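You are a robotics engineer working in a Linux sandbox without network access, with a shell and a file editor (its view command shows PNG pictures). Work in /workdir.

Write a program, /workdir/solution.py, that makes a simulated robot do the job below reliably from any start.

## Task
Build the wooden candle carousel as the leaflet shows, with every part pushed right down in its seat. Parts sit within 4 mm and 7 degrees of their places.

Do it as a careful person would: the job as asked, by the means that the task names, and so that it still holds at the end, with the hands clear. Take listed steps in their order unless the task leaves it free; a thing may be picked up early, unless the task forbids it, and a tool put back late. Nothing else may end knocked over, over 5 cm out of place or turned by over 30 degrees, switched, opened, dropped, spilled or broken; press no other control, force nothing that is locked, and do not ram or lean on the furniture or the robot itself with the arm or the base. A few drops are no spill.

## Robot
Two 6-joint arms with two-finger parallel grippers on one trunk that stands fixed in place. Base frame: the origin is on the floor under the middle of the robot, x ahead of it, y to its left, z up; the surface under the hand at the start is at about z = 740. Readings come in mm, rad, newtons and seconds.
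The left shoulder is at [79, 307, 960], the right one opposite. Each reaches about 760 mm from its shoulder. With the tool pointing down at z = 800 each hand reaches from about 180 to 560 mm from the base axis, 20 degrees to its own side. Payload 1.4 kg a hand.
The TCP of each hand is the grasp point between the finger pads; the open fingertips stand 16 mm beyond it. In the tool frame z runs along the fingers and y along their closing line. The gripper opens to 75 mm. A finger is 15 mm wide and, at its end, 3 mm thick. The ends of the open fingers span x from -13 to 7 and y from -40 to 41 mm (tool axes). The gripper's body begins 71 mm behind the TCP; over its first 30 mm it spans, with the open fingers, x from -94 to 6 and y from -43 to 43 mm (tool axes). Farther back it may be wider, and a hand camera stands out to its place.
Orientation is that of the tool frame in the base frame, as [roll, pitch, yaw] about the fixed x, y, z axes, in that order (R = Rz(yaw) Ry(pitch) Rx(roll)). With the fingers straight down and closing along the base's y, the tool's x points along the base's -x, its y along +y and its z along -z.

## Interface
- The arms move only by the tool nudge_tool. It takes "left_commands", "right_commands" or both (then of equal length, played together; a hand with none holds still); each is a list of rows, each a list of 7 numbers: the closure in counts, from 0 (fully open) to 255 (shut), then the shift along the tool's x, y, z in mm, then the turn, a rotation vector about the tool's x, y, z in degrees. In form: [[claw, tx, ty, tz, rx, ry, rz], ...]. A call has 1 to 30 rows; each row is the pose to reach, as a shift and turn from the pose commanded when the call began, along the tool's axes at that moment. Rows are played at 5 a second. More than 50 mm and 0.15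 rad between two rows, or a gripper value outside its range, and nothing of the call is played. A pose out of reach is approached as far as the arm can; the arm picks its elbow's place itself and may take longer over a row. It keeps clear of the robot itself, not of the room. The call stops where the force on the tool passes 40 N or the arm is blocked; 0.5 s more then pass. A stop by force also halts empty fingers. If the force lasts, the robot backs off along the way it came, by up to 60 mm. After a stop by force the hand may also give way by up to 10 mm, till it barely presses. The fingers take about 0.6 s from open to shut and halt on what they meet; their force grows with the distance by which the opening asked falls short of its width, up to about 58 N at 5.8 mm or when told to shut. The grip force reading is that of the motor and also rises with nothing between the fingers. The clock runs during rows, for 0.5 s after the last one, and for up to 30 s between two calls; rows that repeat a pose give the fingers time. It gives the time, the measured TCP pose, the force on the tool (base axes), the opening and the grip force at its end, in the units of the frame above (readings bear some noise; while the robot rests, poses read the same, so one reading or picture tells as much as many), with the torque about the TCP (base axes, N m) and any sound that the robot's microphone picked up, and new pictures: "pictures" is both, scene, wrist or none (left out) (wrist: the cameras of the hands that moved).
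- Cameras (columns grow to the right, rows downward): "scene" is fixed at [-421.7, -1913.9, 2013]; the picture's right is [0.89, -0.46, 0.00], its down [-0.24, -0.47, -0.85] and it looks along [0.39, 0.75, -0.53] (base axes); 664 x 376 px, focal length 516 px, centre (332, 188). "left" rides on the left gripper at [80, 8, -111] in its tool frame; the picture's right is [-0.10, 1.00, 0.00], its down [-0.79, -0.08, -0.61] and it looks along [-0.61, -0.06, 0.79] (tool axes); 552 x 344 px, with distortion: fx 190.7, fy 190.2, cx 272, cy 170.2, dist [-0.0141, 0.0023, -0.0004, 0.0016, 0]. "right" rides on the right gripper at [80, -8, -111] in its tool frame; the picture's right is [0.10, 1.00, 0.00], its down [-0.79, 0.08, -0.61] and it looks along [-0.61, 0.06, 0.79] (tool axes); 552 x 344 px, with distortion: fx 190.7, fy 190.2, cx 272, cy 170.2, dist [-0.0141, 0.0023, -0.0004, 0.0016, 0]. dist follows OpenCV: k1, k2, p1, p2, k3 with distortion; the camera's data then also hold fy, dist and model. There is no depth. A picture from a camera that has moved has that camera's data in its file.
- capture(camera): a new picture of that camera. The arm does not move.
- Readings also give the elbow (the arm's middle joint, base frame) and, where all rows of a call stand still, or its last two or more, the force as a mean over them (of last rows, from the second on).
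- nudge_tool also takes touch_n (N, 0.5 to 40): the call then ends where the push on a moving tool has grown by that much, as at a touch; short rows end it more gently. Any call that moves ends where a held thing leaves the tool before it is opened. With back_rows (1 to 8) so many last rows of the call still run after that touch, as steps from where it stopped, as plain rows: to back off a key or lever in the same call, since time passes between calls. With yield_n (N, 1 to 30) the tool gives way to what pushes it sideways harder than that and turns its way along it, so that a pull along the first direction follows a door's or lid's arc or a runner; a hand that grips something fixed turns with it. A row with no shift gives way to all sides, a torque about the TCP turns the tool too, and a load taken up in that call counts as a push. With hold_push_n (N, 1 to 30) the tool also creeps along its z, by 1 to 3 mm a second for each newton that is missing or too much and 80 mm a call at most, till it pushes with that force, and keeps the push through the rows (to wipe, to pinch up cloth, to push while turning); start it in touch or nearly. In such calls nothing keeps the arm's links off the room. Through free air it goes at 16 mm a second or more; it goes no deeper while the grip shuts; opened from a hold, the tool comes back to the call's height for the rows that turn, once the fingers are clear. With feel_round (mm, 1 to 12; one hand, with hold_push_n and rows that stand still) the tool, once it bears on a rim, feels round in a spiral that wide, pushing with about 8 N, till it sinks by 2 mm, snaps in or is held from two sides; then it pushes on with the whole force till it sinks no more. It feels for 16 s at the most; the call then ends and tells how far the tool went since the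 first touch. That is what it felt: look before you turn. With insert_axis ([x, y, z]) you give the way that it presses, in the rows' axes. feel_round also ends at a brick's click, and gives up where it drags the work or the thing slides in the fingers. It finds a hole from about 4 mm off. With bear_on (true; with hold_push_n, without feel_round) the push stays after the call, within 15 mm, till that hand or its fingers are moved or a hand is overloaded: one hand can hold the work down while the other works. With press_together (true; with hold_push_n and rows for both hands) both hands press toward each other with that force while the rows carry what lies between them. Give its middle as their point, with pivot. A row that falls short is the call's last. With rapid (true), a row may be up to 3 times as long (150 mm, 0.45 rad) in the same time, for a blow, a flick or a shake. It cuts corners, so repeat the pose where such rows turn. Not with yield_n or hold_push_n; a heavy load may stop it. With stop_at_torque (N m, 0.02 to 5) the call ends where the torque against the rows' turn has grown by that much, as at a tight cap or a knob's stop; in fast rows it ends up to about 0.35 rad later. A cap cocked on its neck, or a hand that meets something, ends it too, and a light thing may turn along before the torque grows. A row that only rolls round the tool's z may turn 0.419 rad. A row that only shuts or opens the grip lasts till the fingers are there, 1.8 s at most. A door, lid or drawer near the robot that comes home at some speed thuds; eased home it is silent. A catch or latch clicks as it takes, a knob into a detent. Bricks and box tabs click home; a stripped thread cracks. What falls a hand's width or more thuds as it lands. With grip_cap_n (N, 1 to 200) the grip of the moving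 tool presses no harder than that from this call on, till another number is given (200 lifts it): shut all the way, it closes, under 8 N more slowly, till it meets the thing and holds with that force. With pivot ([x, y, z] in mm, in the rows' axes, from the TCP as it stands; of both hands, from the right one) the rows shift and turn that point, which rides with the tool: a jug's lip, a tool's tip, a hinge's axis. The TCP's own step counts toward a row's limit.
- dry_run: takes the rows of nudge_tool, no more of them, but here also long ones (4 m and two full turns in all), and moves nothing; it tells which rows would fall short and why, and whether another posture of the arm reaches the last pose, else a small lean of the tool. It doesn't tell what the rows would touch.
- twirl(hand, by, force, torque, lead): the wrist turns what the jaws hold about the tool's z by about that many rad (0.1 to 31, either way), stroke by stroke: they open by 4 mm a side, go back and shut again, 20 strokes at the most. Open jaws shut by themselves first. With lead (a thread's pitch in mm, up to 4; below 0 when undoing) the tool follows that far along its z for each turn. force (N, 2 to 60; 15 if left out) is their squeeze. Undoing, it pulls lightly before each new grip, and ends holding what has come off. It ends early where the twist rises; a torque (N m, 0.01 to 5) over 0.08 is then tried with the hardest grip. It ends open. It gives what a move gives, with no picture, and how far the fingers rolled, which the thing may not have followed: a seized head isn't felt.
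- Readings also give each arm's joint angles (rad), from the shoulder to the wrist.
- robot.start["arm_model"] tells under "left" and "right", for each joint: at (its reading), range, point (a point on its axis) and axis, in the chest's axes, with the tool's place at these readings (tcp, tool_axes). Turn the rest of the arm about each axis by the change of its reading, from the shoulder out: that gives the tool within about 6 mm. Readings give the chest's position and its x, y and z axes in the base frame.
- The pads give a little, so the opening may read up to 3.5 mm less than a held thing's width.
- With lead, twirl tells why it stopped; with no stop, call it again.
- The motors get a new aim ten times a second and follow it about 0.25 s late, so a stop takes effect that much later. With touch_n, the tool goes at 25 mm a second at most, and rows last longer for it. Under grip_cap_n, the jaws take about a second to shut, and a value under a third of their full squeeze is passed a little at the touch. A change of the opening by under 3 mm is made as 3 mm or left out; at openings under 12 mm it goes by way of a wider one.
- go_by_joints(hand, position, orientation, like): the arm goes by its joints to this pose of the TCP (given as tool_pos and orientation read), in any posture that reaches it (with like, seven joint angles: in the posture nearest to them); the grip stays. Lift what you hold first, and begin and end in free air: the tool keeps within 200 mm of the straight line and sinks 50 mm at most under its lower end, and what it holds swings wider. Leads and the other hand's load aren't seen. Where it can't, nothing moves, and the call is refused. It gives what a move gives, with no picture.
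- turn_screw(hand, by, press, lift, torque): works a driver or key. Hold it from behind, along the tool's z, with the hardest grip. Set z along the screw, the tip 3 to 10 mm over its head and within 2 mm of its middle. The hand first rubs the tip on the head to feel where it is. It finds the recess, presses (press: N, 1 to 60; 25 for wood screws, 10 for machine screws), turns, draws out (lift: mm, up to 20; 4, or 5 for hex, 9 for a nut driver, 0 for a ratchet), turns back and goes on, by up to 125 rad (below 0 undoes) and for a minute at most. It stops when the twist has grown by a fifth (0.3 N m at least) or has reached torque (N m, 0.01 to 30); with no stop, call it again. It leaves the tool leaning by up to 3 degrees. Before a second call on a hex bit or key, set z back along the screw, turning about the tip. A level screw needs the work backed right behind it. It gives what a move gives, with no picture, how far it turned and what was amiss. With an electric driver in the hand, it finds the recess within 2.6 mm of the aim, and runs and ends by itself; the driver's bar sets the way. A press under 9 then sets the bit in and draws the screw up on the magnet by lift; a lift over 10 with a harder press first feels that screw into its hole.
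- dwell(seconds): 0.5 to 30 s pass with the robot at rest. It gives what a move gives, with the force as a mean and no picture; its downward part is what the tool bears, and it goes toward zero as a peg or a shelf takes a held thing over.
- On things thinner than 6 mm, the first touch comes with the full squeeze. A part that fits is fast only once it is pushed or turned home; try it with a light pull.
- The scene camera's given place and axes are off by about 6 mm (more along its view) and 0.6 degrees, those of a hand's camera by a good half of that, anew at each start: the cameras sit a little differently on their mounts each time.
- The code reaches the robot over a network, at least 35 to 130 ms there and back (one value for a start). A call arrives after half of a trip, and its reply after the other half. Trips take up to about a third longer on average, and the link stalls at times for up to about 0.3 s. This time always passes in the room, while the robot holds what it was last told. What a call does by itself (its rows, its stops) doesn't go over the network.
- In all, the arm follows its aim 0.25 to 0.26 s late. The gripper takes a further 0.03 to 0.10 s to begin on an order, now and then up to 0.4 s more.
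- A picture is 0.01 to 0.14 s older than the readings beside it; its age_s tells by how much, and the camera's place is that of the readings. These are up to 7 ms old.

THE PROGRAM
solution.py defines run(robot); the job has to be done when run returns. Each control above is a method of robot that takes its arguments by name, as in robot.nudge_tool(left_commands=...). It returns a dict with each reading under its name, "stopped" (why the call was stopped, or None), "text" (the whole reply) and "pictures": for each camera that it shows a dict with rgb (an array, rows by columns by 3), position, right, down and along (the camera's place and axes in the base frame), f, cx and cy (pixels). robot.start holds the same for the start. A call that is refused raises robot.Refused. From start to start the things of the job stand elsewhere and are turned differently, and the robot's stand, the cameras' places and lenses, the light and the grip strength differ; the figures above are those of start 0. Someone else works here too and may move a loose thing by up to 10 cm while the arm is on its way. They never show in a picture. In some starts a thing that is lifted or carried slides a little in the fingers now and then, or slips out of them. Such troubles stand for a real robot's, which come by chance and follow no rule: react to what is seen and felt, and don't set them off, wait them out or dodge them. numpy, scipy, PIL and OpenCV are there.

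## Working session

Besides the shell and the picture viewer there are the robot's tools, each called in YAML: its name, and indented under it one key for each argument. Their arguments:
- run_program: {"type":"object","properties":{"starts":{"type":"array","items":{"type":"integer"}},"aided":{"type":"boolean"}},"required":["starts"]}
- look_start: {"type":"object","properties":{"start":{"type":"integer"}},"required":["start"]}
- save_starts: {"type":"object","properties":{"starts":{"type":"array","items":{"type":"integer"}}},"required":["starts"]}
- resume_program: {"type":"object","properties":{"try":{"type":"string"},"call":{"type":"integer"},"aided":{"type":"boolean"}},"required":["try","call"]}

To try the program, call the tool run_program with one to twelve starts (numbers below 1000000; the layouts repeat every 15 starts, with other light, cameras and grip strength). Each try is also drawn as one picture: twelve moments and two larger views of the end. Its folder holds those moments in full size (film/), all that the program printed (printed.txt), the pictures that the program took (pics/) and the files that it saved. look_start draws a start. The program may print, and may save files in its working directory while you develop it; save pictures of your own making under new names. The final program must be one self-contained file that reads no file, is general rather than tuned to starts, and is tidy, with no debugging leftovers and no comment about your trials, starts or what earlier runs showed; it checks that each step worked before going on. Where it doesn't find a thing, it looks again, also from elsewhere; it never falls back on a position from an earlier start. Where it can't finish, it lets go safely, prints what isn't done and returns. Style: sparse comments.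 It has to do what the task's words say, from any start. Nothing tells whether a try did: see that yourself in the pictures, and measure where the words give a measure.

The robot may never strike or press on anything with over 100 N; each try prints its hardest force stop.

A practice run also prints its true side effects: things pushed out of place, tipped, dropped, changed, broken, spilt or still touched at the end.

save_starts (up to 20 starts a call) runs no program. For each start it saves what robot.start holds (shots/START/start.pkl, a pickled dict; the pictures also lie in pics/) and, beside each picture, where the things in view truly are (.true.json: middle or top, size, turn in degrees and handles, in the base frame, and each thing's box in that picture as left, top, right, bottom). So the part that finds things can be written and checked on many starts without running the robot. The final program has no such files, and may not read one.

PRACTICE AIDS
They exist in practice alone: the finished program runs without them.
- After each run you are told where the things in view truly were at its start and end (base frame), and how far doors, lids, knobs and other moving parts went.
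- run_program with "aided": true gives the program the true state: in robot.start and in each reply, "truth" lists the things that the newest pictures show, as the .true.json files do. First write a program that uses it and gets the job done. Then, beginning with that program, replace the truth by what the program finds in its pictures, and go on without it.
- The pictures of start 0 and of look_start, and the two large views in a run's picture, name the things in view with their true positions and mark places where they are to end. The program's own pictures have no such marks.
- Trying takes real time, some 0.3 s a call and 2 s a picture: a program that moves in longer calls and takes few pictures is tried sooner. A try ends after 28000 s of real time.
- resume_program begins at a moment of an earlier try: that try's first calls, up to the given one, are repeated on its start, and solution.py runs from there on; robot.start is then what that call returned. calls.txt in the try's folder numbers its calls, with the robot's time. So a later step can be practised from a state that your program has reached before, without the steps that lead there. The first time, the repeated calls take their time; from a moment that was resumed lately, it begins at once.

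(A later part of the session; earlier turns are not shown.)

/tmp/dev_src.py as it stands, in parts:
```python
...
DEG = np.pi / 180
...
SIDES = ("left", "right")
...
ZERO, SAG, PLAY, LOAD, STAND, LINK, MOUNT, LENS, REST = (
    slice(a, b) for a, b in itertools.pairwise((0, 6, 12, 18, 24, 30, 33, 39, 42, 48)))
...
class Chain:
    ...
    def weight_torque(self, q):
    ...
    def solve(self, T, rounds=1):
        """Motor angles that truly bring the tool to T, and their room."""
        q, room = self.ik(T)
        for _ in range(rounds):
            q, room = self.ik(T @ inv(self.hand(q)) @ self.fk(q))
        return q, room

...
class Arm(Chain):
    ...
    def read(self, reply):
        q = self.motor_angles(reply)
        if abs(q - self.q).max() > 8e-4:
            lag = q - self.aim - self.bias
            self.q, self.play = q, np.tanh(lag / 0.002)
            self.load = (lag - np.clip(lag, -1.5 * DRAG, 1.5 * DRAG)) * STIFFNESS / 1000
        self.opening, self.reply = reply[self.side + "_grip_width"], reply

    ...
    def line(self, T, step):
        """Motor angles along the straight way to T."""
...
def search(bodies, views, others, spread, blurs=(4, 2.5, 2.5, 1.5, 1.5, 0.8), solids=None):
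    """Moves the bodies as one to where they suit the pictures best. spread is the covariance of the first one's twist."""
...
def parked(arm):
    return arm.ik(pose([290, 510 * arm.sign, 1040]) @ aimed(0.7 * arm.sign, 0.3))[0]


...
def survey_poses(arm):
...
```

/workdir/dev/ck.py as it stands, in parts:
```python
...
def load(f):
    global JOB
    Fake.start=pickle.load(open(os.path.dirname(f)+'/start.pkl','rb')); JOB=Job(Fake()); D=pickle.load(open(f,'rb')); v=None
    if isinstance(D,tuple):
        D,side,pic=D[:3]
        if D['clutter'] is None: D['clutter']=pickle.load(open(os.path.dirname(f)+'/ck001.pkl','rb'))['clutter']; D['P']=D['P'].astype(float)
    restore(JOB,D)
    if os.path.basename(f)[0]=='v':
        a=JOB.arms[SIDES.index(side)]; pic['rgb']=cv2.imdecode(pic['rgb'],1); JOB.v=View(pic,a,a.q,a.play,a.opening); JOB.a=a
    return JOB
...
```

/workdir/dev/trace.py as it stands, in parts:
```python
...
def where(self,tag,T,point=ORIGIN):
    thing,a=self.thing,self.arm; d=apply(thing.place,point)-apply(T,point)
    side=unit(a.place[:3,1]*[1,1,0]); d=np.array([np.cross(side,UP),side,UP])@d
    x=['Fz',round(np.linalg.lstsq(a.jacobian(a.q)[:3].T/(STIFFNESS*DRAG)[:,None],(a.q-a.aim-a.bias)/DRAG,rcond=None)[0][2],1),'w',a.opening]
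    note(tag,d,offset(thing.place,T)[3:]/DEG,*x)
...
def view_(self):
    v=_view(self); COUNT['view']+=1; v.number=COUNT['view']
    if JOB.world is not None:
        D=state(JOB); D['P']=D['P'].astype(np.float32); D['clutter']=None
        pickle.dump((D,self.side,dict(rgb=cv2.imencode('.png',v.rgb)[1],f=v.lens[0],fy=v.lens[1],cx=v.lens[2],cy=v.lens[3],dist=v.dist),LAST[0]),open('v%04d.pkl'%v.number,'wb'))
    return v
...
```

View /workdir/v/a.png

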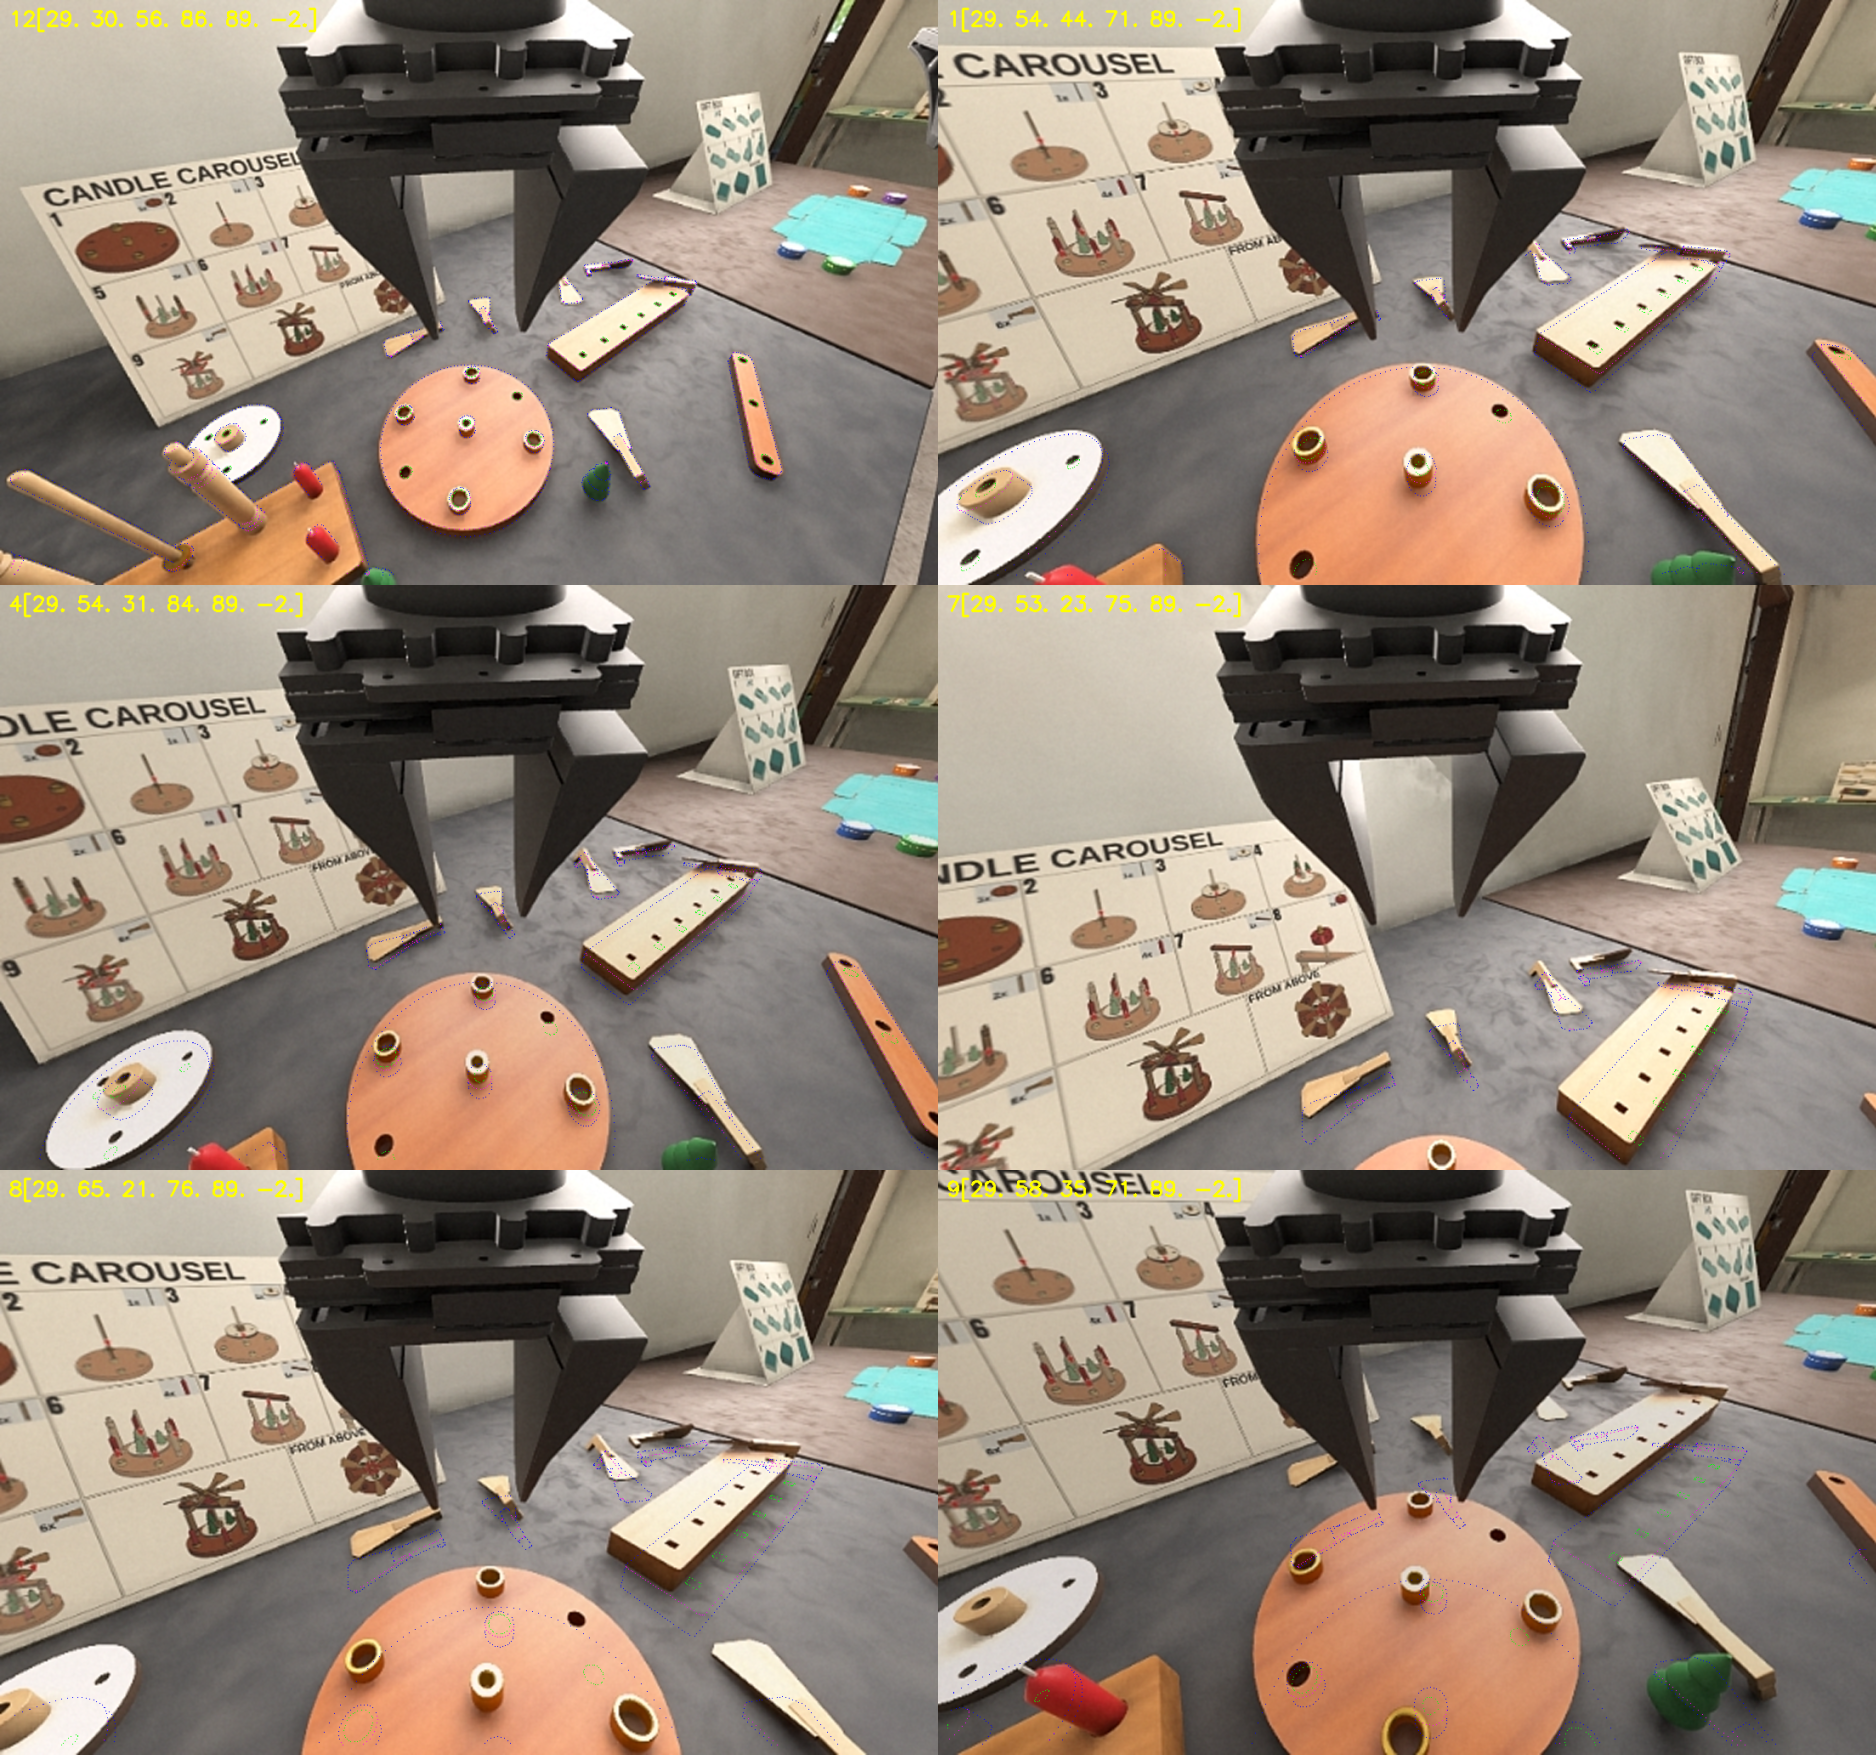

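```bash
cd /workdir; export OMP_NUM_THREADS=1 OPENBLAS_NUM_THREADS=1; for n in 102 122 125 129 132; do cat runs/035_start6/pics/${n}_left.json | cut -c1-140; echo; done; cat > /tmp/t3.py <<'E'
exec(open('/workdir/dev/ck.py').read())
j=load('runs/035_start6/v0009.pkl'); np.set_printoptions(precision=4)
for n,s in zip('ZERO SAG PLAY LOAD STAND LINK MOUNT LENS REST'.split(),(ZERO, SAG, PLAY, LOAD, STAND, LINK, MOUNT, LENS, REST)): print(n,j.a.error[s])
E
python3 /tmp/t3.py; sed -n 120,132p runs/035_start6/calls.txt | cut -c1-250; awk '$2>162 && $2<172' runs/035_start6/sends.txt | python3 -c "
import sys,numpy as np
np.set_printoptions(suppress=True,precision=1,linewidth=200)
for l in sys.stdin:
    p=l.split(); v=np.array(p[4:],float); print(p[1:4],*(v[k:k+6][1:4]*57.3 for k in (0,6,12,18)),v[30:])"
```

```text
ZERO [ 0.029  -0.0084  0.0041 -0.134  -0.0066  0.0019]
SAG [0.     0.0006 0.0006 0.0033 0.0047 0.0051]
PLAY [ 0.0015  0.0005  0.0002 -0.0001  0.0014  0.0009]
LOAD [0.     0.0004 0.     0.0021 0.0019 0.0011]
STAND [-7.7328 -0.8874  0.1708  0.0066 -0.0062 -0.    ]
LINK [-0.0015 -0.0017 -0.0006]
MOUNT [-2.1865  0.3048  2.3201  0.0048  0.     -0.0002]
LENS [-0.0005 -0.5559 -0.1165]
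REST [-0.0208 -0.0406  0.0708  0.0001 -0.0004  0.    ]
120 181.5 s nudge_tool
121 182.7 s nudge_tool
122 182.8 s capture
123 185.7 s nudge_tool
124 186.9 s nudge_tool
125 187.1 s capture
126 189.9 s nudge_tool
127 190.9 s nudge_tool
128 191.9 s nudge_tool
129 193.0 s nudge_tool
130 194.0 s nudge_tool
131 195.0 s nudge_tool
132 196.0 s nudge_tool
['163.0', '3', 'at'] [53.4 22.9 75. ] [52.9 23.5 74.8] [52.9 23.5 74.8] [53.4 23.3 74.9] [ 4.5 -2.5  1.2]
['164.6', '4', 'follow'] [53.4 23.3 74.9] [52.9 23.5 74.8] [62.5 24.5 73.5] [65.4 21.3 76.3] [ 5.3 -2.9 -0.5]
['165.8', '3', 'at'] [65.4 21.3 76.3] [62.5 24.5 73.5] [62.5 24.5 73.5] [65.5 21.2 76.2] [ 5.9 -4.   0.7]
['167.0', '2', 'follow'] [65.5 21.2 76.2] [62.5 24.5 73.5] [60.7 31.5 73.5] [58.4 33.9 70.8] [-8.4  5.3 -1.9]
['168.2', '3', 'at'] [58.4 33.9 70.8] [60.7 31.5 73.5] [60.7 31.5 73.5] [58.5 35.1 71.5] [-11.6   6.3  -3. ]
['170.0', '5', 'follow'] [58.5 35.1 71.5] [60.7 31.5 73.5] [43.9 40.4 84.8] [44.7 42.5 83.3] [-2.1  2.  -4.1]
['171.2', '3', 'at'] [44.7 42.5 83.3] [43.9 40.4 84.8] [43.9 40.4 84.8] [44.7 42.4 83.3] [-2.2  1.6 -3.4]
```

```bash
cd /workdir; export OMP_NUM_THREADS=1 OPENBLAS_NUM_THREADS=1; cat > /tmp/t4.py <<'E'
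exec(open('/workdir/dev/ck.py').read())
import re,glob
j=load('runs/034_start1/ck001.pkl')
for a in j.arms: print(a.side,(a.solve(survey_poses(a))[0][:,2]/DEG).round(), parked(a)/DEG)
for s in (0,1,3,4,5,6,7,8):
    d='runs/034_start%d/'%s; rows=[]
    j=load(d+'ck001.pkl'); print(s,[ (a.error[ZERO]/DEG).round(1) for a in j.arms])
    for l in open(d+'log.txt'):
        m=re.search(r'see#(\d+) v(\d+) (.*)',l)
        if not m or not m[3].strip(): continue
        D,side=pickle.load(open(d+'v%04d.pkl'%int(m[2]),'rb'))[:2]; A=D['arms'][SIDES.index(side)]
        if A['q'][2]<48*DEG: rows.append((side[0],int(m[2]),round(A['q'][2]/DEG),np.round((A['q']-A['aim'])[2]/DEG,1),m[3][:34]))
    for r in sorted(rows,key=lambda r:r[2])[:11]: print('   ',*r)
    print('   n',len(rows))
E
python3 /tmp/t4.py
```

```text
left [83. 87. 77. 80. 74. 86. 65. 92. 79. 81. 80. 83. 76.] [-42.4   3.8  86.4  72.6  89.3  -2.2]
right [84. 88. 78. 81. 75. 87. 66. 93. 80. 82. 81. 84. 77.] [-42.4   3.8  86.4  72.6  89.3  -2.2]
0 [array([-1.3,  0.3,  0. ,  3.6, -1.4,  1.9]), array([ 1.5,  0.2,  0.5, -2. ,  2.1, -1.4])]
    l 90 32 -1.0 base 0.85 tree* 0.65 turn 0.80
    l 35 36 0.6 base 0.68 spin* 0.66
    l 81 45 1.2 base 0.77 tree* 0.40 spin 0.69 tur
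    l 96 46 1.0 rack 0.85 base 0.66 spin 0.70 pill
   n 4
1 [array([ 0.1, -0.3,  0.3,  2. ,  2. ,  2.2]), array([ 0.2,  0.5,  0.4,  0.3, -0.5, -3.4])]
    r 195 32 1.0 cros 0.90
    r 197 38 0.5 cros* 0.87
    r 196 39 1.7 cros 0.84
    l 35 40 0.3 base 0.78 spin* 0.63
    l 220 42 1.6 base 0.78 hub* 0.39 spin 0.66 cros
   n 5
3 [array([ 0.4,  0.5, -0.1,  1.7,  1.9, -1.8]), array([ 1. , -0. , -0.1,  1.4,  3.2,  3.1])]
    r 199 32 -0.1 boar 0.62 cros 0.88
    r 202 34 1.5 cros* 0.83
    r 200 36 0.0 boar 0.68 cros 0.90
    r 201 39 2.5 boar 0.62 cros 0.89
    r 208 42 0.1 cros* 0.78 cand 0.59
    l 47 43 0.8 turn* 0.41
    r 87 43 -0.2 base 0.73 spin 0.66 turn 0.75 tree
    l 45 45 -0.3 rack 0.67 turn 0.73 pill 0.42
    r 197 45 1.1 boar 0.73 cros 0.79
   n 9
4 [array([ 0.4,  0.3,  0.7, -0.7,  2.6, -1. ]), array([ 0.2, -0.3, -0.2, -0.9, -1.2, -1.1])]
    l 257 34 2.2 hub* 0.30 spin 0.58 cros 0.79 pill
    r 32 39 -0.2 rack 0.73 turn 0.75 spin 0.61 pill
    r 34 39 -0.1 spin* 0.67
    r 364 44 -0.4 vane 0.29
    r 364 44 -0.4 vane 0.63
    r 346 45 0.5 vane* 0.69
   n 6
5 [array([-1.1,  1.1,  0.1,  0.7,  0.8,  1. ]), array([ 0.8,  0.3,  0.3, -4.9, -1.9, -3.8])]
    l 298 31 0.2 base 0.74 cand* 0.75 spin 0.66 pil
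    l 299 31 0.0 cand* 0.74
    l 35 34 0.9 base 0.76 spin* 0.71
    l 91 39 -0.7 tree 0.48
    l 94 44 -0.3 base 0.76 tree* 0.43 spin 0.41 tur
    r 351 47 0.3 cros* 0.74
   n 6
6 [array([ 1.7, -0.5,  0.2, -7.7, -0.4,  0.1]), array([-1.4,  0.3,  0.5,  0.7,  2.1,  0.8])]
    l 35 31 -0.4 base 0.34 spin* 0.70
    l 41 33 1.8 base 0.15 spin* 0.73
    l 118 39 -1.8 rack 0.85 tree 0.81 pill 0.55 cand
    l 117 41 -0.3 rack 0.81 tree 0.82 pill 0.53 cand
   n 4
7 [array([-1.2,  1. , -0.2,  1.1,  0.5, -1.7]), array([ 1.7, -0.1, -0.6, -4.3,  1.2, -2.2])]
    r 359 36 0.5 boar 0.58 vane 0.63
    r 284 39 -2.2 boar 0.75 vane 0.69
    l 375 39 1.2 base 0.37 hub 0.47 vane 0.60 vane 
    r 361 40 1.0 vane* 0.66
    l 226 42 -0.3 hub* 0.29 spin 0.49 cros 0.73 pill
    r 360 44 -0.7 vane 0.58
    r 364 47 0.4 boar 0.83 vane 0.67
   n 7
8 [array([ 0.3, -0. ,  0.3, -1.2,  0.6, -1.3]), array([-0.7, -0.2,  0.2,  0.6, -1. ,  2.6])]
    r 203 28 0.5 cros* 0.82
    r 201 31 -0.8 boar 0.71 cros 0.88
    r 202 32 -0.5 boar 0.71 cros 0.87
    r 308 40 -0.6 boar 0.73 vane 0.60
    l 93 46 1.0 base 0.72 tree* 0.70 spin 0.65 tur
    l 339 46 0.6 vane 0.50
   n 6
```

```bash
cd /workdir; export OMP_NUM_THREADS=1 OPENBLAS_NUM_THREADS=1; grep "steps at" runs/035_start6/log.txt; cat > /tmp/t5.py <<'E'
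exec(open('/workdir/dev/ck.py').read())
j=load('runs/035_start6/ck001.pkl'); a=j.arms[0]; np.set_printoptions(precision=2)
R=[]
for l in open('runs/035_start6/sends.txt'):
    p=l.split()
    if p[3]=='build_': R.append(np.array(p[4:],float))
R=np.array(R); print(len(R))
for b in range(0,len(R),45):
    r=R[b:b+45]; q0,aim,q=r[:,:6],r[:,12:18],r[:,18:24]
    print('posture',q0.mean(0)/DEG,'tau',a.weight_torque(q0.mean(0)))
    for k in range(6):
        c=(aim-q0)[:,k]/DEG; m=(q-q0)[:,k]/DEG; lag=c-m
        P=(m>0.08)&(c>0); N=(m<-0.08)&(c<0); Z=c==0; S=(abs(m)<0.08)&(c!=0)
        f=lambda x:'%5.2f±%.2f(%d)'%(x.mean(),x.std(),len(x)) if len(x) else '-'
        print('  j',k,'+',f(lag[P]),' -',f(lag[N]),' idle moved',f(m[Z]),' stuck max',np.round(np.sort(c[S])[[0,-1]],2) if S.any() else '', 'slope',np.round(np.polyfit(abs(c[P|N]),abs(m[P|N]),1),2) if (P|N).sum()>3 else '')
E
python3 /tmp/t5.py
```

```text
180
posture [ -8.34   2.93 112.17  63.54  90.31   0.19] tau [ 0.    5.71  5.27  0.06 -0.    0.  ]
  j 0 +  0.21±0.14(9)  - -0.29±0.12(12)  idle moved -0.01±0.10(22)  stuck max [0.28 0.3 ] slope [0.62 0.  ]
  j 1 +  0.71±0.17(12)  - -0.62±0.20(12)  idle moved  0.01±0.06(18)  stuck max [-0.89  0.73] slope [ 0.9  -0.53]
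  j 2 +  0.35±0.53(9)  - -0.63±0.24(11)  idle moved  0.06±0.35(23)  stuck max [-0.68 -0.5 ] slope [0.15 0.37]
  j 3 +  0.43±0.15(10)  - -0.68±0.19(17)  idle moved  0.01±0.14(17)  stuck max  slope [ 0.78 -0.32]
  j 4 +  0.36±0.13(13)  - -0.47±0.10(13)  idle moved -0.02±0.06(19)  stuck max  slope [ 0.86 -0.28]
  j 5 +  0.29±0.16(12)  - -0.30±0.18(16)  idle moved -0.01±0.08(16)  stuck max [0.68 0.68] slope [ 0.74 -0.09]
posture [ 3.3  18.93 98.08 31.62 89.34 -0.23] tau [ 0.    8.85  6.07  0.9   0.01 -0.  ]
  j 0 +  0.34±0.13(16)  - -0.22±0.11(12)  idle moved -0.01±0.10(17)  stuck max  slope [ 0.75 -0.13]
  j 1 +  0.88±0.21(10)  - -0.85±0.19(9)  idle moved -0.02±0.04(17)  stuck max [-1.01  1.09] slope [ 0.79 -0.57]
  j 2 +  0.41±0.21(9)  - -0.67±0.22(12)  idle moved  0.02±0.12(20)  stuck max [-0.97  0.86] slope [ 0.88 -0.42]
  j 3 +  0.37±0.23(14)  - -0.78±0.28(16)  idle moved  0.00±0.14(15)  stuck max  slope [ 0.62 -0.09]
  j 4 +  0.41±0.15(11)  - -0.32±0.15(14)  idle moved -0.03±0.05(17)  stuck max [-0.61  0.49] slope [ 0.75 -0.15]
  j 5 +  0.44±0.16(13)  - -0.27±0.14(11)  idle moved -0.02±0.05(18)  stuck max [-0.52  0.4 ] slope [ 0.84 -0.21]
posture [-14.25  37.64  79.19  16.25  90.33   0.26] tau [ 0.   11.65  6.43  1.25 -0.    0.  ]
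  j 0 +  0.26±0.10(15)  - -0.17±0.12(9)  idle moved -0.04±0.08(18)  stuck max [0.3  0.39] slope [ 0.71 -0.05]
  j 1 +  0.77±0.26(13)  - -0.98±0.35(10)  idle moved -0.03±0.08(16)  stuck max [-1.29  1.37] slope [ 0.54 -0.26]
  j 2 +  0.38±0.36(11)  - -0.35±0.42(12)  idle moved  0.01±0.25(18)  stuck max [-0.84  0.88] slope [ 0.83 -0.18]
  j 3 +  0.40±0.19(13)  - -0.56±0.31(16)  idle moved  0.04±0.18(11)  stuck max [-0.55  0.82] slope [ 0.79 -0.26]
  j 4 +  0.44±0.17(15)  - -0.33±0.16(13)  idle moved  0.03±0.08(17)  stuck max  slope [ 0.7  -0.12]
  j 5 +  0.37±0.12(16)  - -0.33±0.12(13)  idle moved -0.01±0.04(16)  stuck max  slope [ 0.78 -0.17]
posture [ 32.1  -17.37 134.3   20.52  88.23  -1.29] tau [ 0.    3.79  6.34  1.16  0.01 -0.  ]
  j 0 +  0.18±0.12(12)  - -0.16±0.16(6)  idle moved -0.04±0.12(25)  stuck max [0.34 0.39] slope [0.66 0.02]
  j 1 +  0.63±0.19(13)  - -0.31±0.18(11)  idle moved -0.03±0.10(18)  stuck max [-0.7   0.74] slope [ 0.84 -0.27]
  j 2 +  0.48±0.21(14)  - -0.65±0.20(14)  idle moved -0.02±0.09(13)  stuck max [0.6  0.76] slope [ 0.58 -0.14]
  j 3 +  0.19±0.22(8)  - -0.90±0.27(17)  idle moved  0.03±0.13(15)  stuck max [-1.31 -0.8 ] slope [0.42 0.03]
  j 4 +  0.30±0.19(13)  - -0.27±0.19(13)  idle moved -0.02±0.10(15)  stuck max [-0.84  0.64] slope [ 0.85 -0.16]
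  j 5 +  0.35±0.17(13)  - -0.33±0.15(14)  idle moved  0.03±0.11(16)  stuck max [0.45 0.48] slope [ 0.92 -0.26]
```

```bash
cd /workdir; export OMP_NUM_THREADS=1 OPENBLAS_NUM_THREADS=1; cat >> /tmp/t5.py <<'E'
import matplotlib; matplotlib.use('Agg'); import matplotlib.pyplot as plt
f,ax=plt.subplots(6,1,figsize=(17,12))
q0,aim,q=R[:,:6],R[:,12:18],R[:,18:24]
for k in range(6):
    m=(q-q0)[:,k]/DEG; lag=(q-aim)[:,k]/DEG
    ax[k].scatter(range(len(R)),lag,c=np.where(m>0.06,'r',np.where(m<-0.06,'b','0.8')),s=10+60*abs(m)); ax[k].grid()
plt.tight_layout(); plt.savefig('v/a.png',dpi=90)
E
python3 /tmp/t5.py > /dev/null
```

```text
Traceback (most recent call last):
  File "/tmp/t5.py", line 16, in <module>
    import matplotlib; matplotlib.use('Agg'); import matplotlib.pyplot as plt
    ^^^^^^^^^^^^^^^^^
ModuleNotFoundError: No module named 'matplotlib'
```

View /workdir/v/a.png

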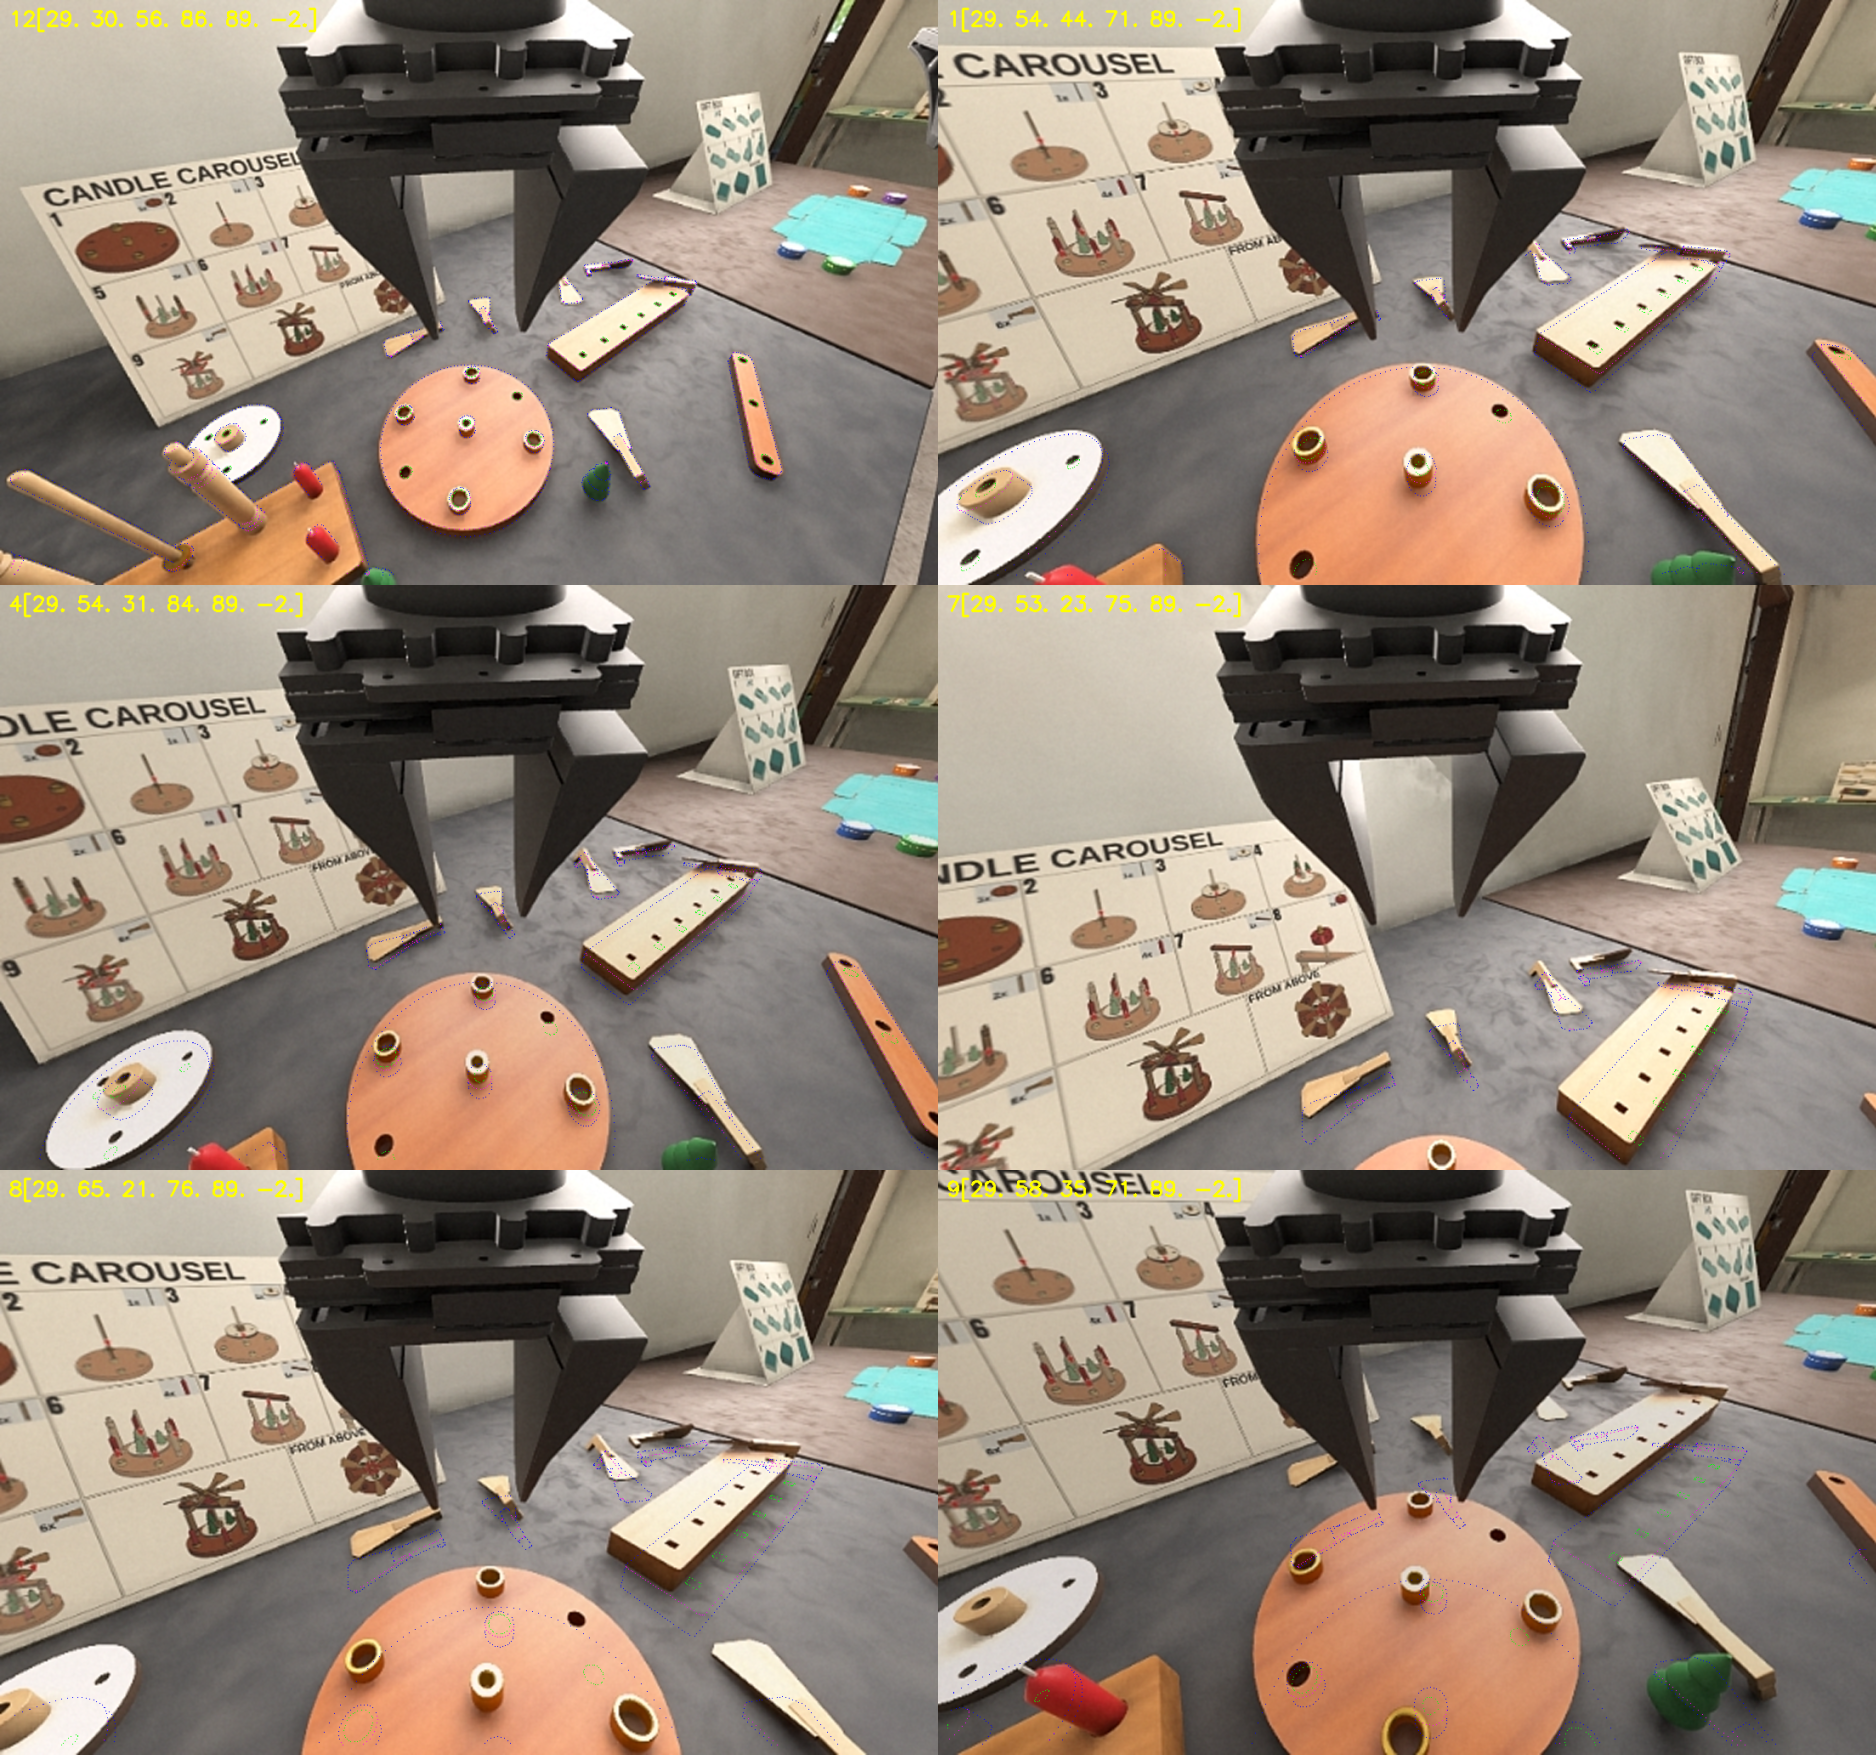

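```bash
cd /workdir; export OMP_NUM_THREADS=1 OPENBLAS_NUM_THREADS=1; head -n -6 /tmp/t5.py > /tmp/t6.py; cat >> /tmp/t6.py <<'E'
q0,aim,q=R[:,:6],R[:,12:18],R[:,18:24]
im=np.full((6*150,1100,3),255,np.uint8)
for k in range(6):
    m=(q-q0)[:,k]/DEG; lag=(q-aim)[:,k]/DEG
    for g in (-1,-.5,0,.5,1): cv2.line(im,(0,int(k*150+75-50*g)),(1100,int(k*150+75-50*g)),(200,200,200) if g else (0,0,0))
    for i in range(len(R)): cv2.circle(im,(10+6*i,int(k*150+75-50*lag[i])),int(2+3*abs(m[i])),(0,0,255) if m[i]>.06 else (255,0,0) if m[i]<-.06 else (170,170,170),-1)
cv2.imwrite('v/a.png',im)
E
python3 /tmp/t6.py > /dev/null
```

```text
Traceback (most recent call last):
  File "/tmp/t6.py", line 16, in <module>
    import matplotlib; matplotlib.use('Agg'); import matplotlib.pyplot as plt
    ^^^^^^^^^^^^^^^^^
ModuleNotFoundError: No module named 'matplotlib'
```

View /workdir/v/a.png

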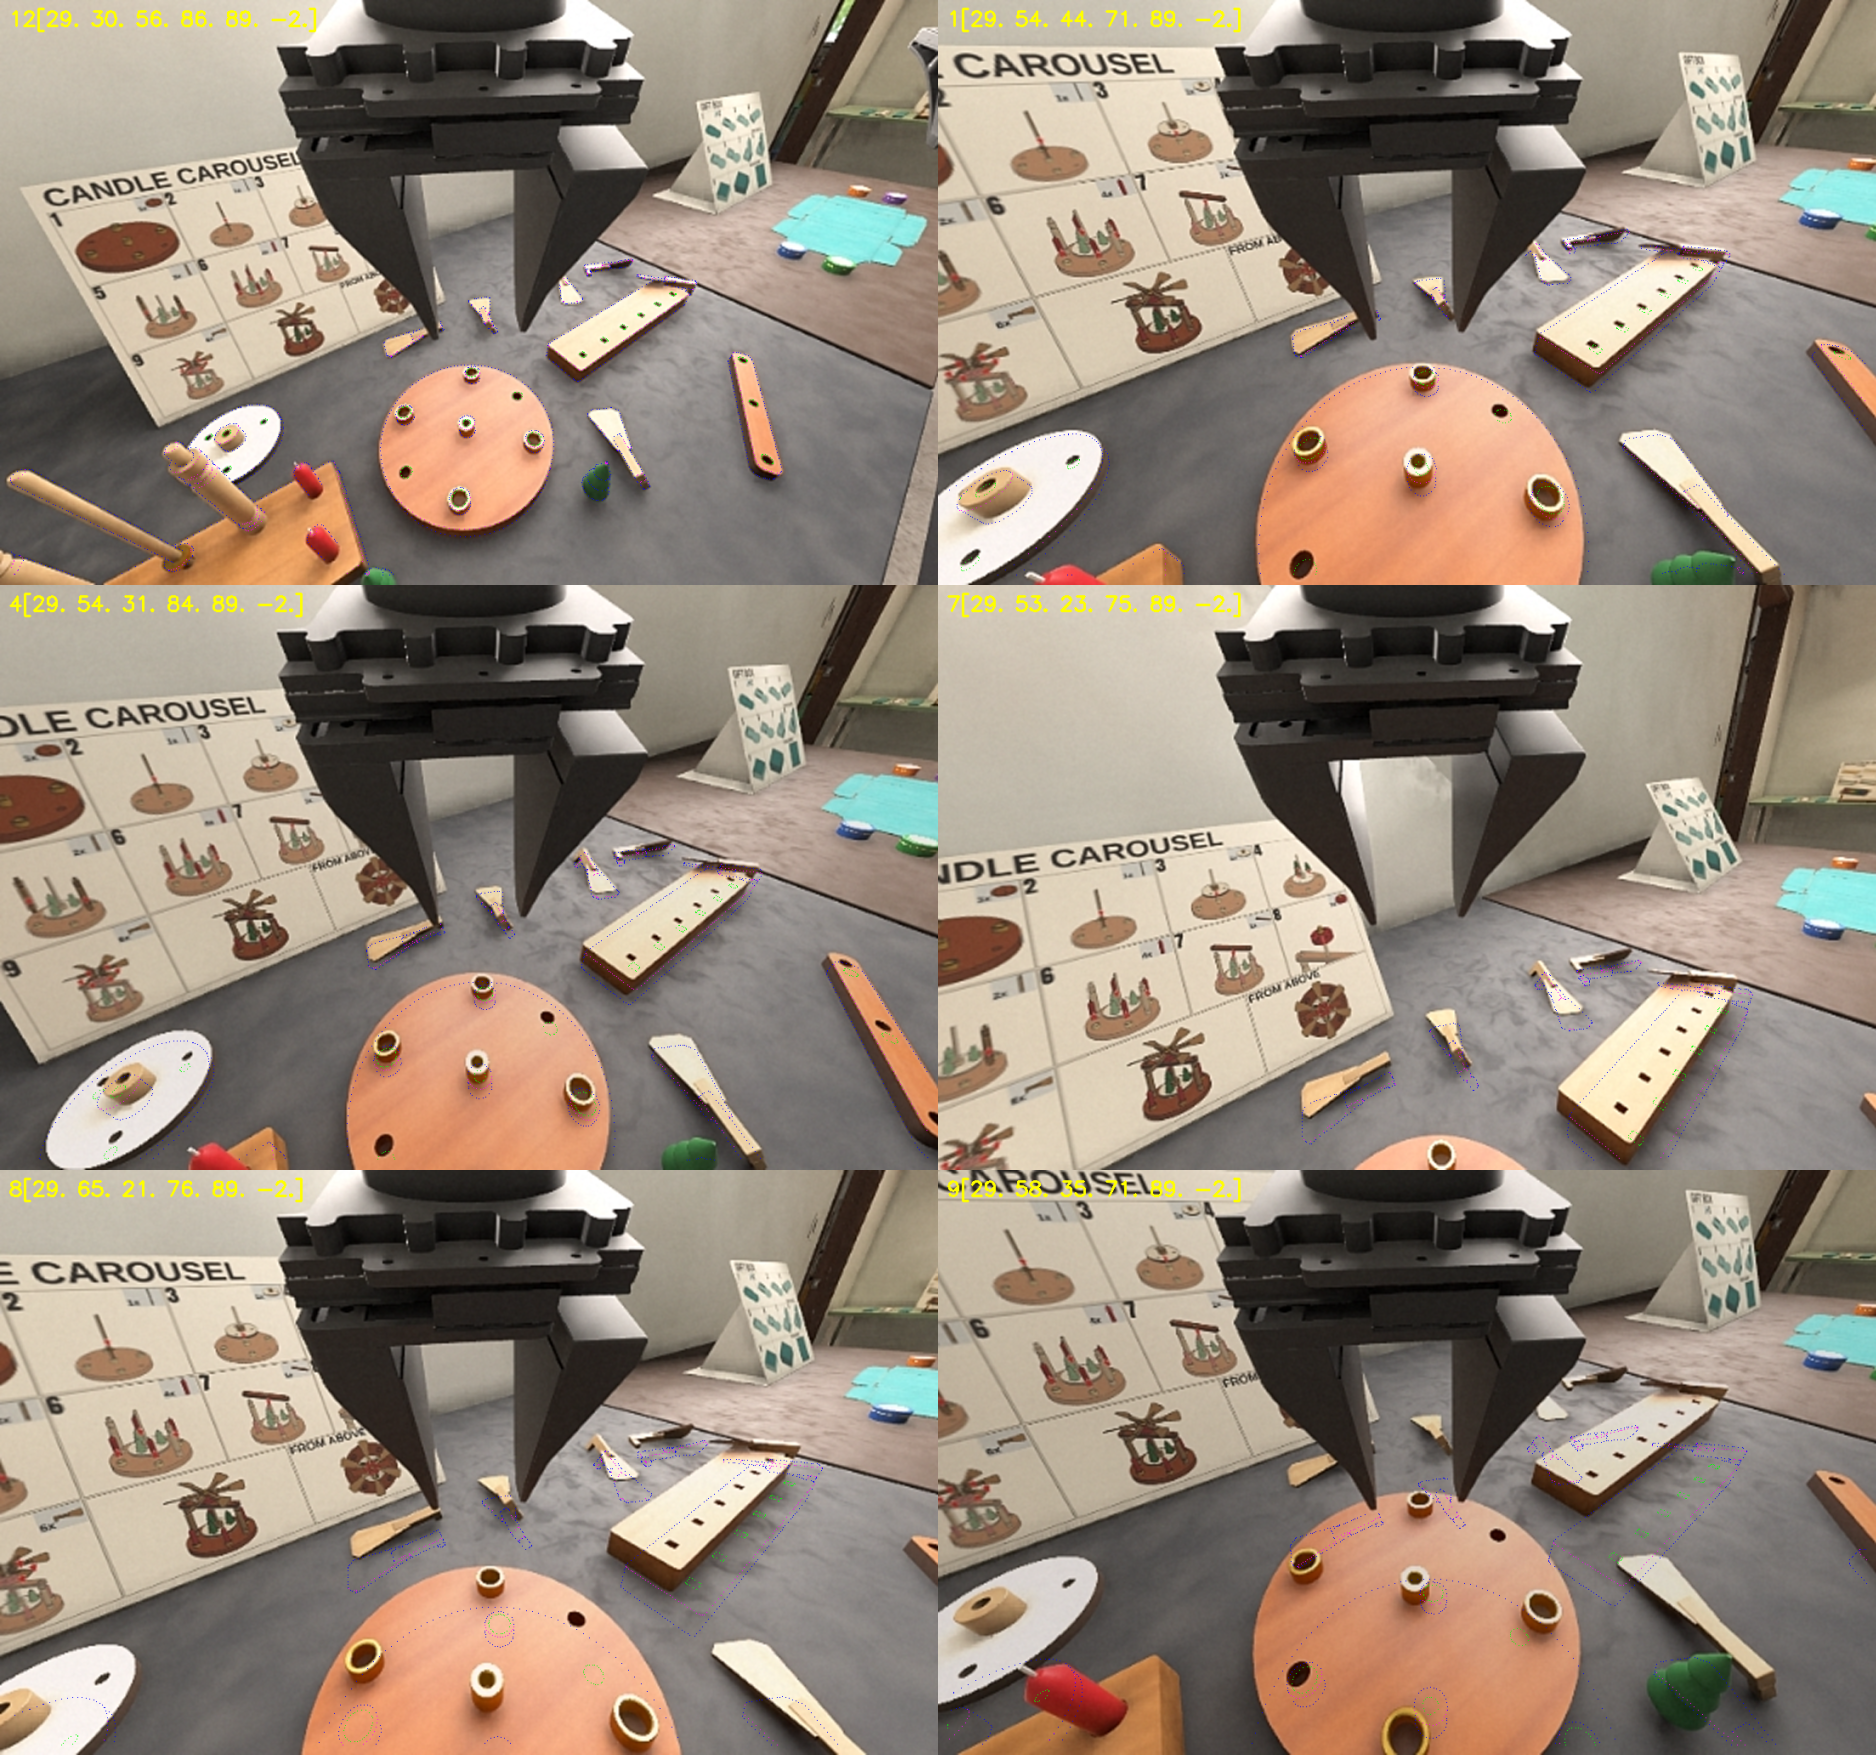

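```bash
cd /workdir; export OMP_NUM_THREADS=1 OPENBLAS_NUM_THREADS=1; head -8 /tmp/t5.py | head -7 > /tmp/t6.py; cat >> /tmp/t6.py <<'E'
q0,a0,aim,q=R[:,:6],R[:,6:12],R[:,12:18],R[:,18:24]
for i in range(0,26): print(i,'cmd',(aim-q0)[i]/DEG,'got',(q-q0)[i]/DEG,'lag',(q-aim)[i]/DEG)
E
python3 /tmp/t6.py
```

```text
180
0 cmd [ 0.    0.98  0.    0.56  0.   -1.22] got [-0.05  0.16  1.59  0.19 -0.01 -1.16] lag [-0.05 -0.82  1.59 -0.37 -0.01  0.06]
1 cmd [ 0.   -1.19  0.51  0.    1.    0.98] got [ 0.17 -0.38  1.51 -0.28  0.69  0.97] lag [ 0.17  0.81  0.99 -0.28 -0.31 -0.01]
2 cmd [0.58 0.   0.   0.99 0.   0.68] got [ 0.26  0.06 -0.08  0.51 -0.1   0.08] lag [-0.31  0.06 -0.08 -0.48 -0.1  -0.6 ]
3 cmd [-0.48  0.   -0.98 -1.54  0.    0.  ] got [-0.35  0.05 -0.62 -0.83  0.01 -0.09] lag [ 0.13  0.05  0.36  0.72  0.01 -0.09]
4 cmd [ 0.55  0.    0.    0.   -0.95  0.  ] got [ 0.22  0.09 -0.05  0.08 -0.3  -0.06] lag [-0.32  0.09 -0.05  0.08  0.65 -0.06]
5 cmd [ 0.    0.   -0.5   1.63 -1.28  0.  ] got [-0.12 -0.   -0.08  1.21 -0.78 -0.01] lag [-0.12 -0.    0.42 -0.42  0.5  -0.01]
6 cmd [ 0.3   1.62  0.   -0.58  1.04 -0.41] got [ 0.03  1.02 -0.21  0.21  0.8  -0.38] lag [-0.26 -0.6  -0.21  0.79 -0.25  0.02]
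7 cmd [ 0.   -0.92 -0.62 -0.9   0.    0.89] got [-0.13 -0.18 -0.27 -0.2  -0.11  0.39] lag [-0.13  0.74  0.35  0.7  -0.11 -0.5 ]
8 cmd [ 0.   -1.87  0.   -1.58 -0.77  1.15] got [ 0.16 -0.81 -0.03 -0.59 -0.3   0.68] lag [ 0.16  1.07 -0.03  0.98  0.47 -0.46]
9 cmd [0. 0. 0. 0. 0. 0.] got [ 0.03 -0.11 -0.08  0.11  0.   -0.1 ] lag [ 0.03 -0.11 -0.08  0.11  0.   -0.1 ]
10 cmd [-0.81  0.95  0.   -1.38 -1.04  0.  ] got [-0.48  0.38 -0.06 -0.41 -0.6   0.13] lag [ 0.33 -0.57 -0.06  0.97  0.44  0.13]
11 cmd [0.89 1.43 0.84 0.   1.   0.57] got [0.81 0.63 0.54 0.12 0.8  0.47] lag [-0.07 -0.8  -0.3   0.12 -0.21 -0.1 ]
12 cmd [ 0.   -1.26  0.    1.51 -1.22  0.  ] got [-0.01 -0.7   0.23  0.95 -0.81 -0.  ] lag [-0.01  0.56  0.23 -0.56  0.41 -0.  ]
13 cmd [ 0.    0.   -0.7   0.    0.83 -1.29] got [-0.15  0.06 -0.23  0.11  0.49 -0.76] lag [-0.15  0.06  0.47  0.11 -0.34  0.52]
14 cmd [ 0.9   1.69 -1.02 -1.07  1.19 -0.47] got [ 0.57  1.06 -0.37 -0.34  0.73 -0.38] lag [-0.32 -0.64  0.65  0.73 -0.46  0.09]
15 cmd [ 0.   -1.79  0.    0.   -1.14  0.  ] got [ 0.08 -1.39  0.26 -0.25 -0.8   0.05] lag [ 0.08  0.41  0.26 -0.25  0.33  0.05]
16 cmd [ 0.    0.73 -0.92  0.    0.82  0.  ] got [-0.17  0.03 -0.18  0.11  0.37  0.03] lag [-0.17 -0.7   0.74  0.11 -0.45  0.03]
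17 cmd [ 0.61  0.   -1.6  -0.98  0.   -0.75] got [ 0.17 -0.08 -0.61 -0.49 -0.08 -0.52] lag [-0.43 -0.08  0.98  0.49 -0.08  0.23]
18 cmd [ 0.   -1.06 -0.68 -1.39 -0.72  0.  ] got [-0.1  -0.48  0.07 -0.67 -0.26  0.  ] lag [-0.1   0.57  0.74  0.72  0.46  0.  ]
19 cmd [-0.72  1.5   0.    0.    0.61  0.91] got [-0.48  0.91 -0.1   0.18  0.14  0.59] lag [ 0.24 -0.59 -0.1   0.18 -0.47 -0.32]
20 cmd [-0.79  0.    0.    0.   -0.46 -0.41] got [-0.4   0.    0.06 -0.06 -0.11 -0.15] lag [ 0.39  0.    0.06 -0.06  0.35  0.26]
21 cmd [0.   0.   0.   0.   0.   0.54] got [ 0.04 -0.01 -0.    0.01  0.02  0.25] lag [ 0.04 -0.01 -0.    0.01  0.02 -0.29]
22 cmd [-0.74 -0.72  0.    0.    0.    1.24] got [-0.27 -0.17  0.09 -0.12  0.05  0.88] lag [ 0.47  0.55  0.09 -0.12  0.05 -0.37]
23 cmd [ 0.    0.   -1.35  0.    0.96  0.  ] got [ 0.1   0.02 -0.45  0.04  0.47 -0.07] lag [ 0.1   0.02  0.9   0.04 -0.49 -0.07]
24 cmd [-0.71  0.   -1.3  -1.2   0.81 -0.65] got [-0.44 -0.04 -0.66 -0.81  0.24 -0.34] lag [ 0.26 -0.04  0.64  0.38 -0.57  0.31]
25 cmd [ 0.72  0.    0.    0.    0.91 -0.9 ] got [ 0.63  0.07 -0.07  0.13  0.55 -0.46] lag [-0.09  0.07 -0.07  0.13 -0.36  0.45]
```

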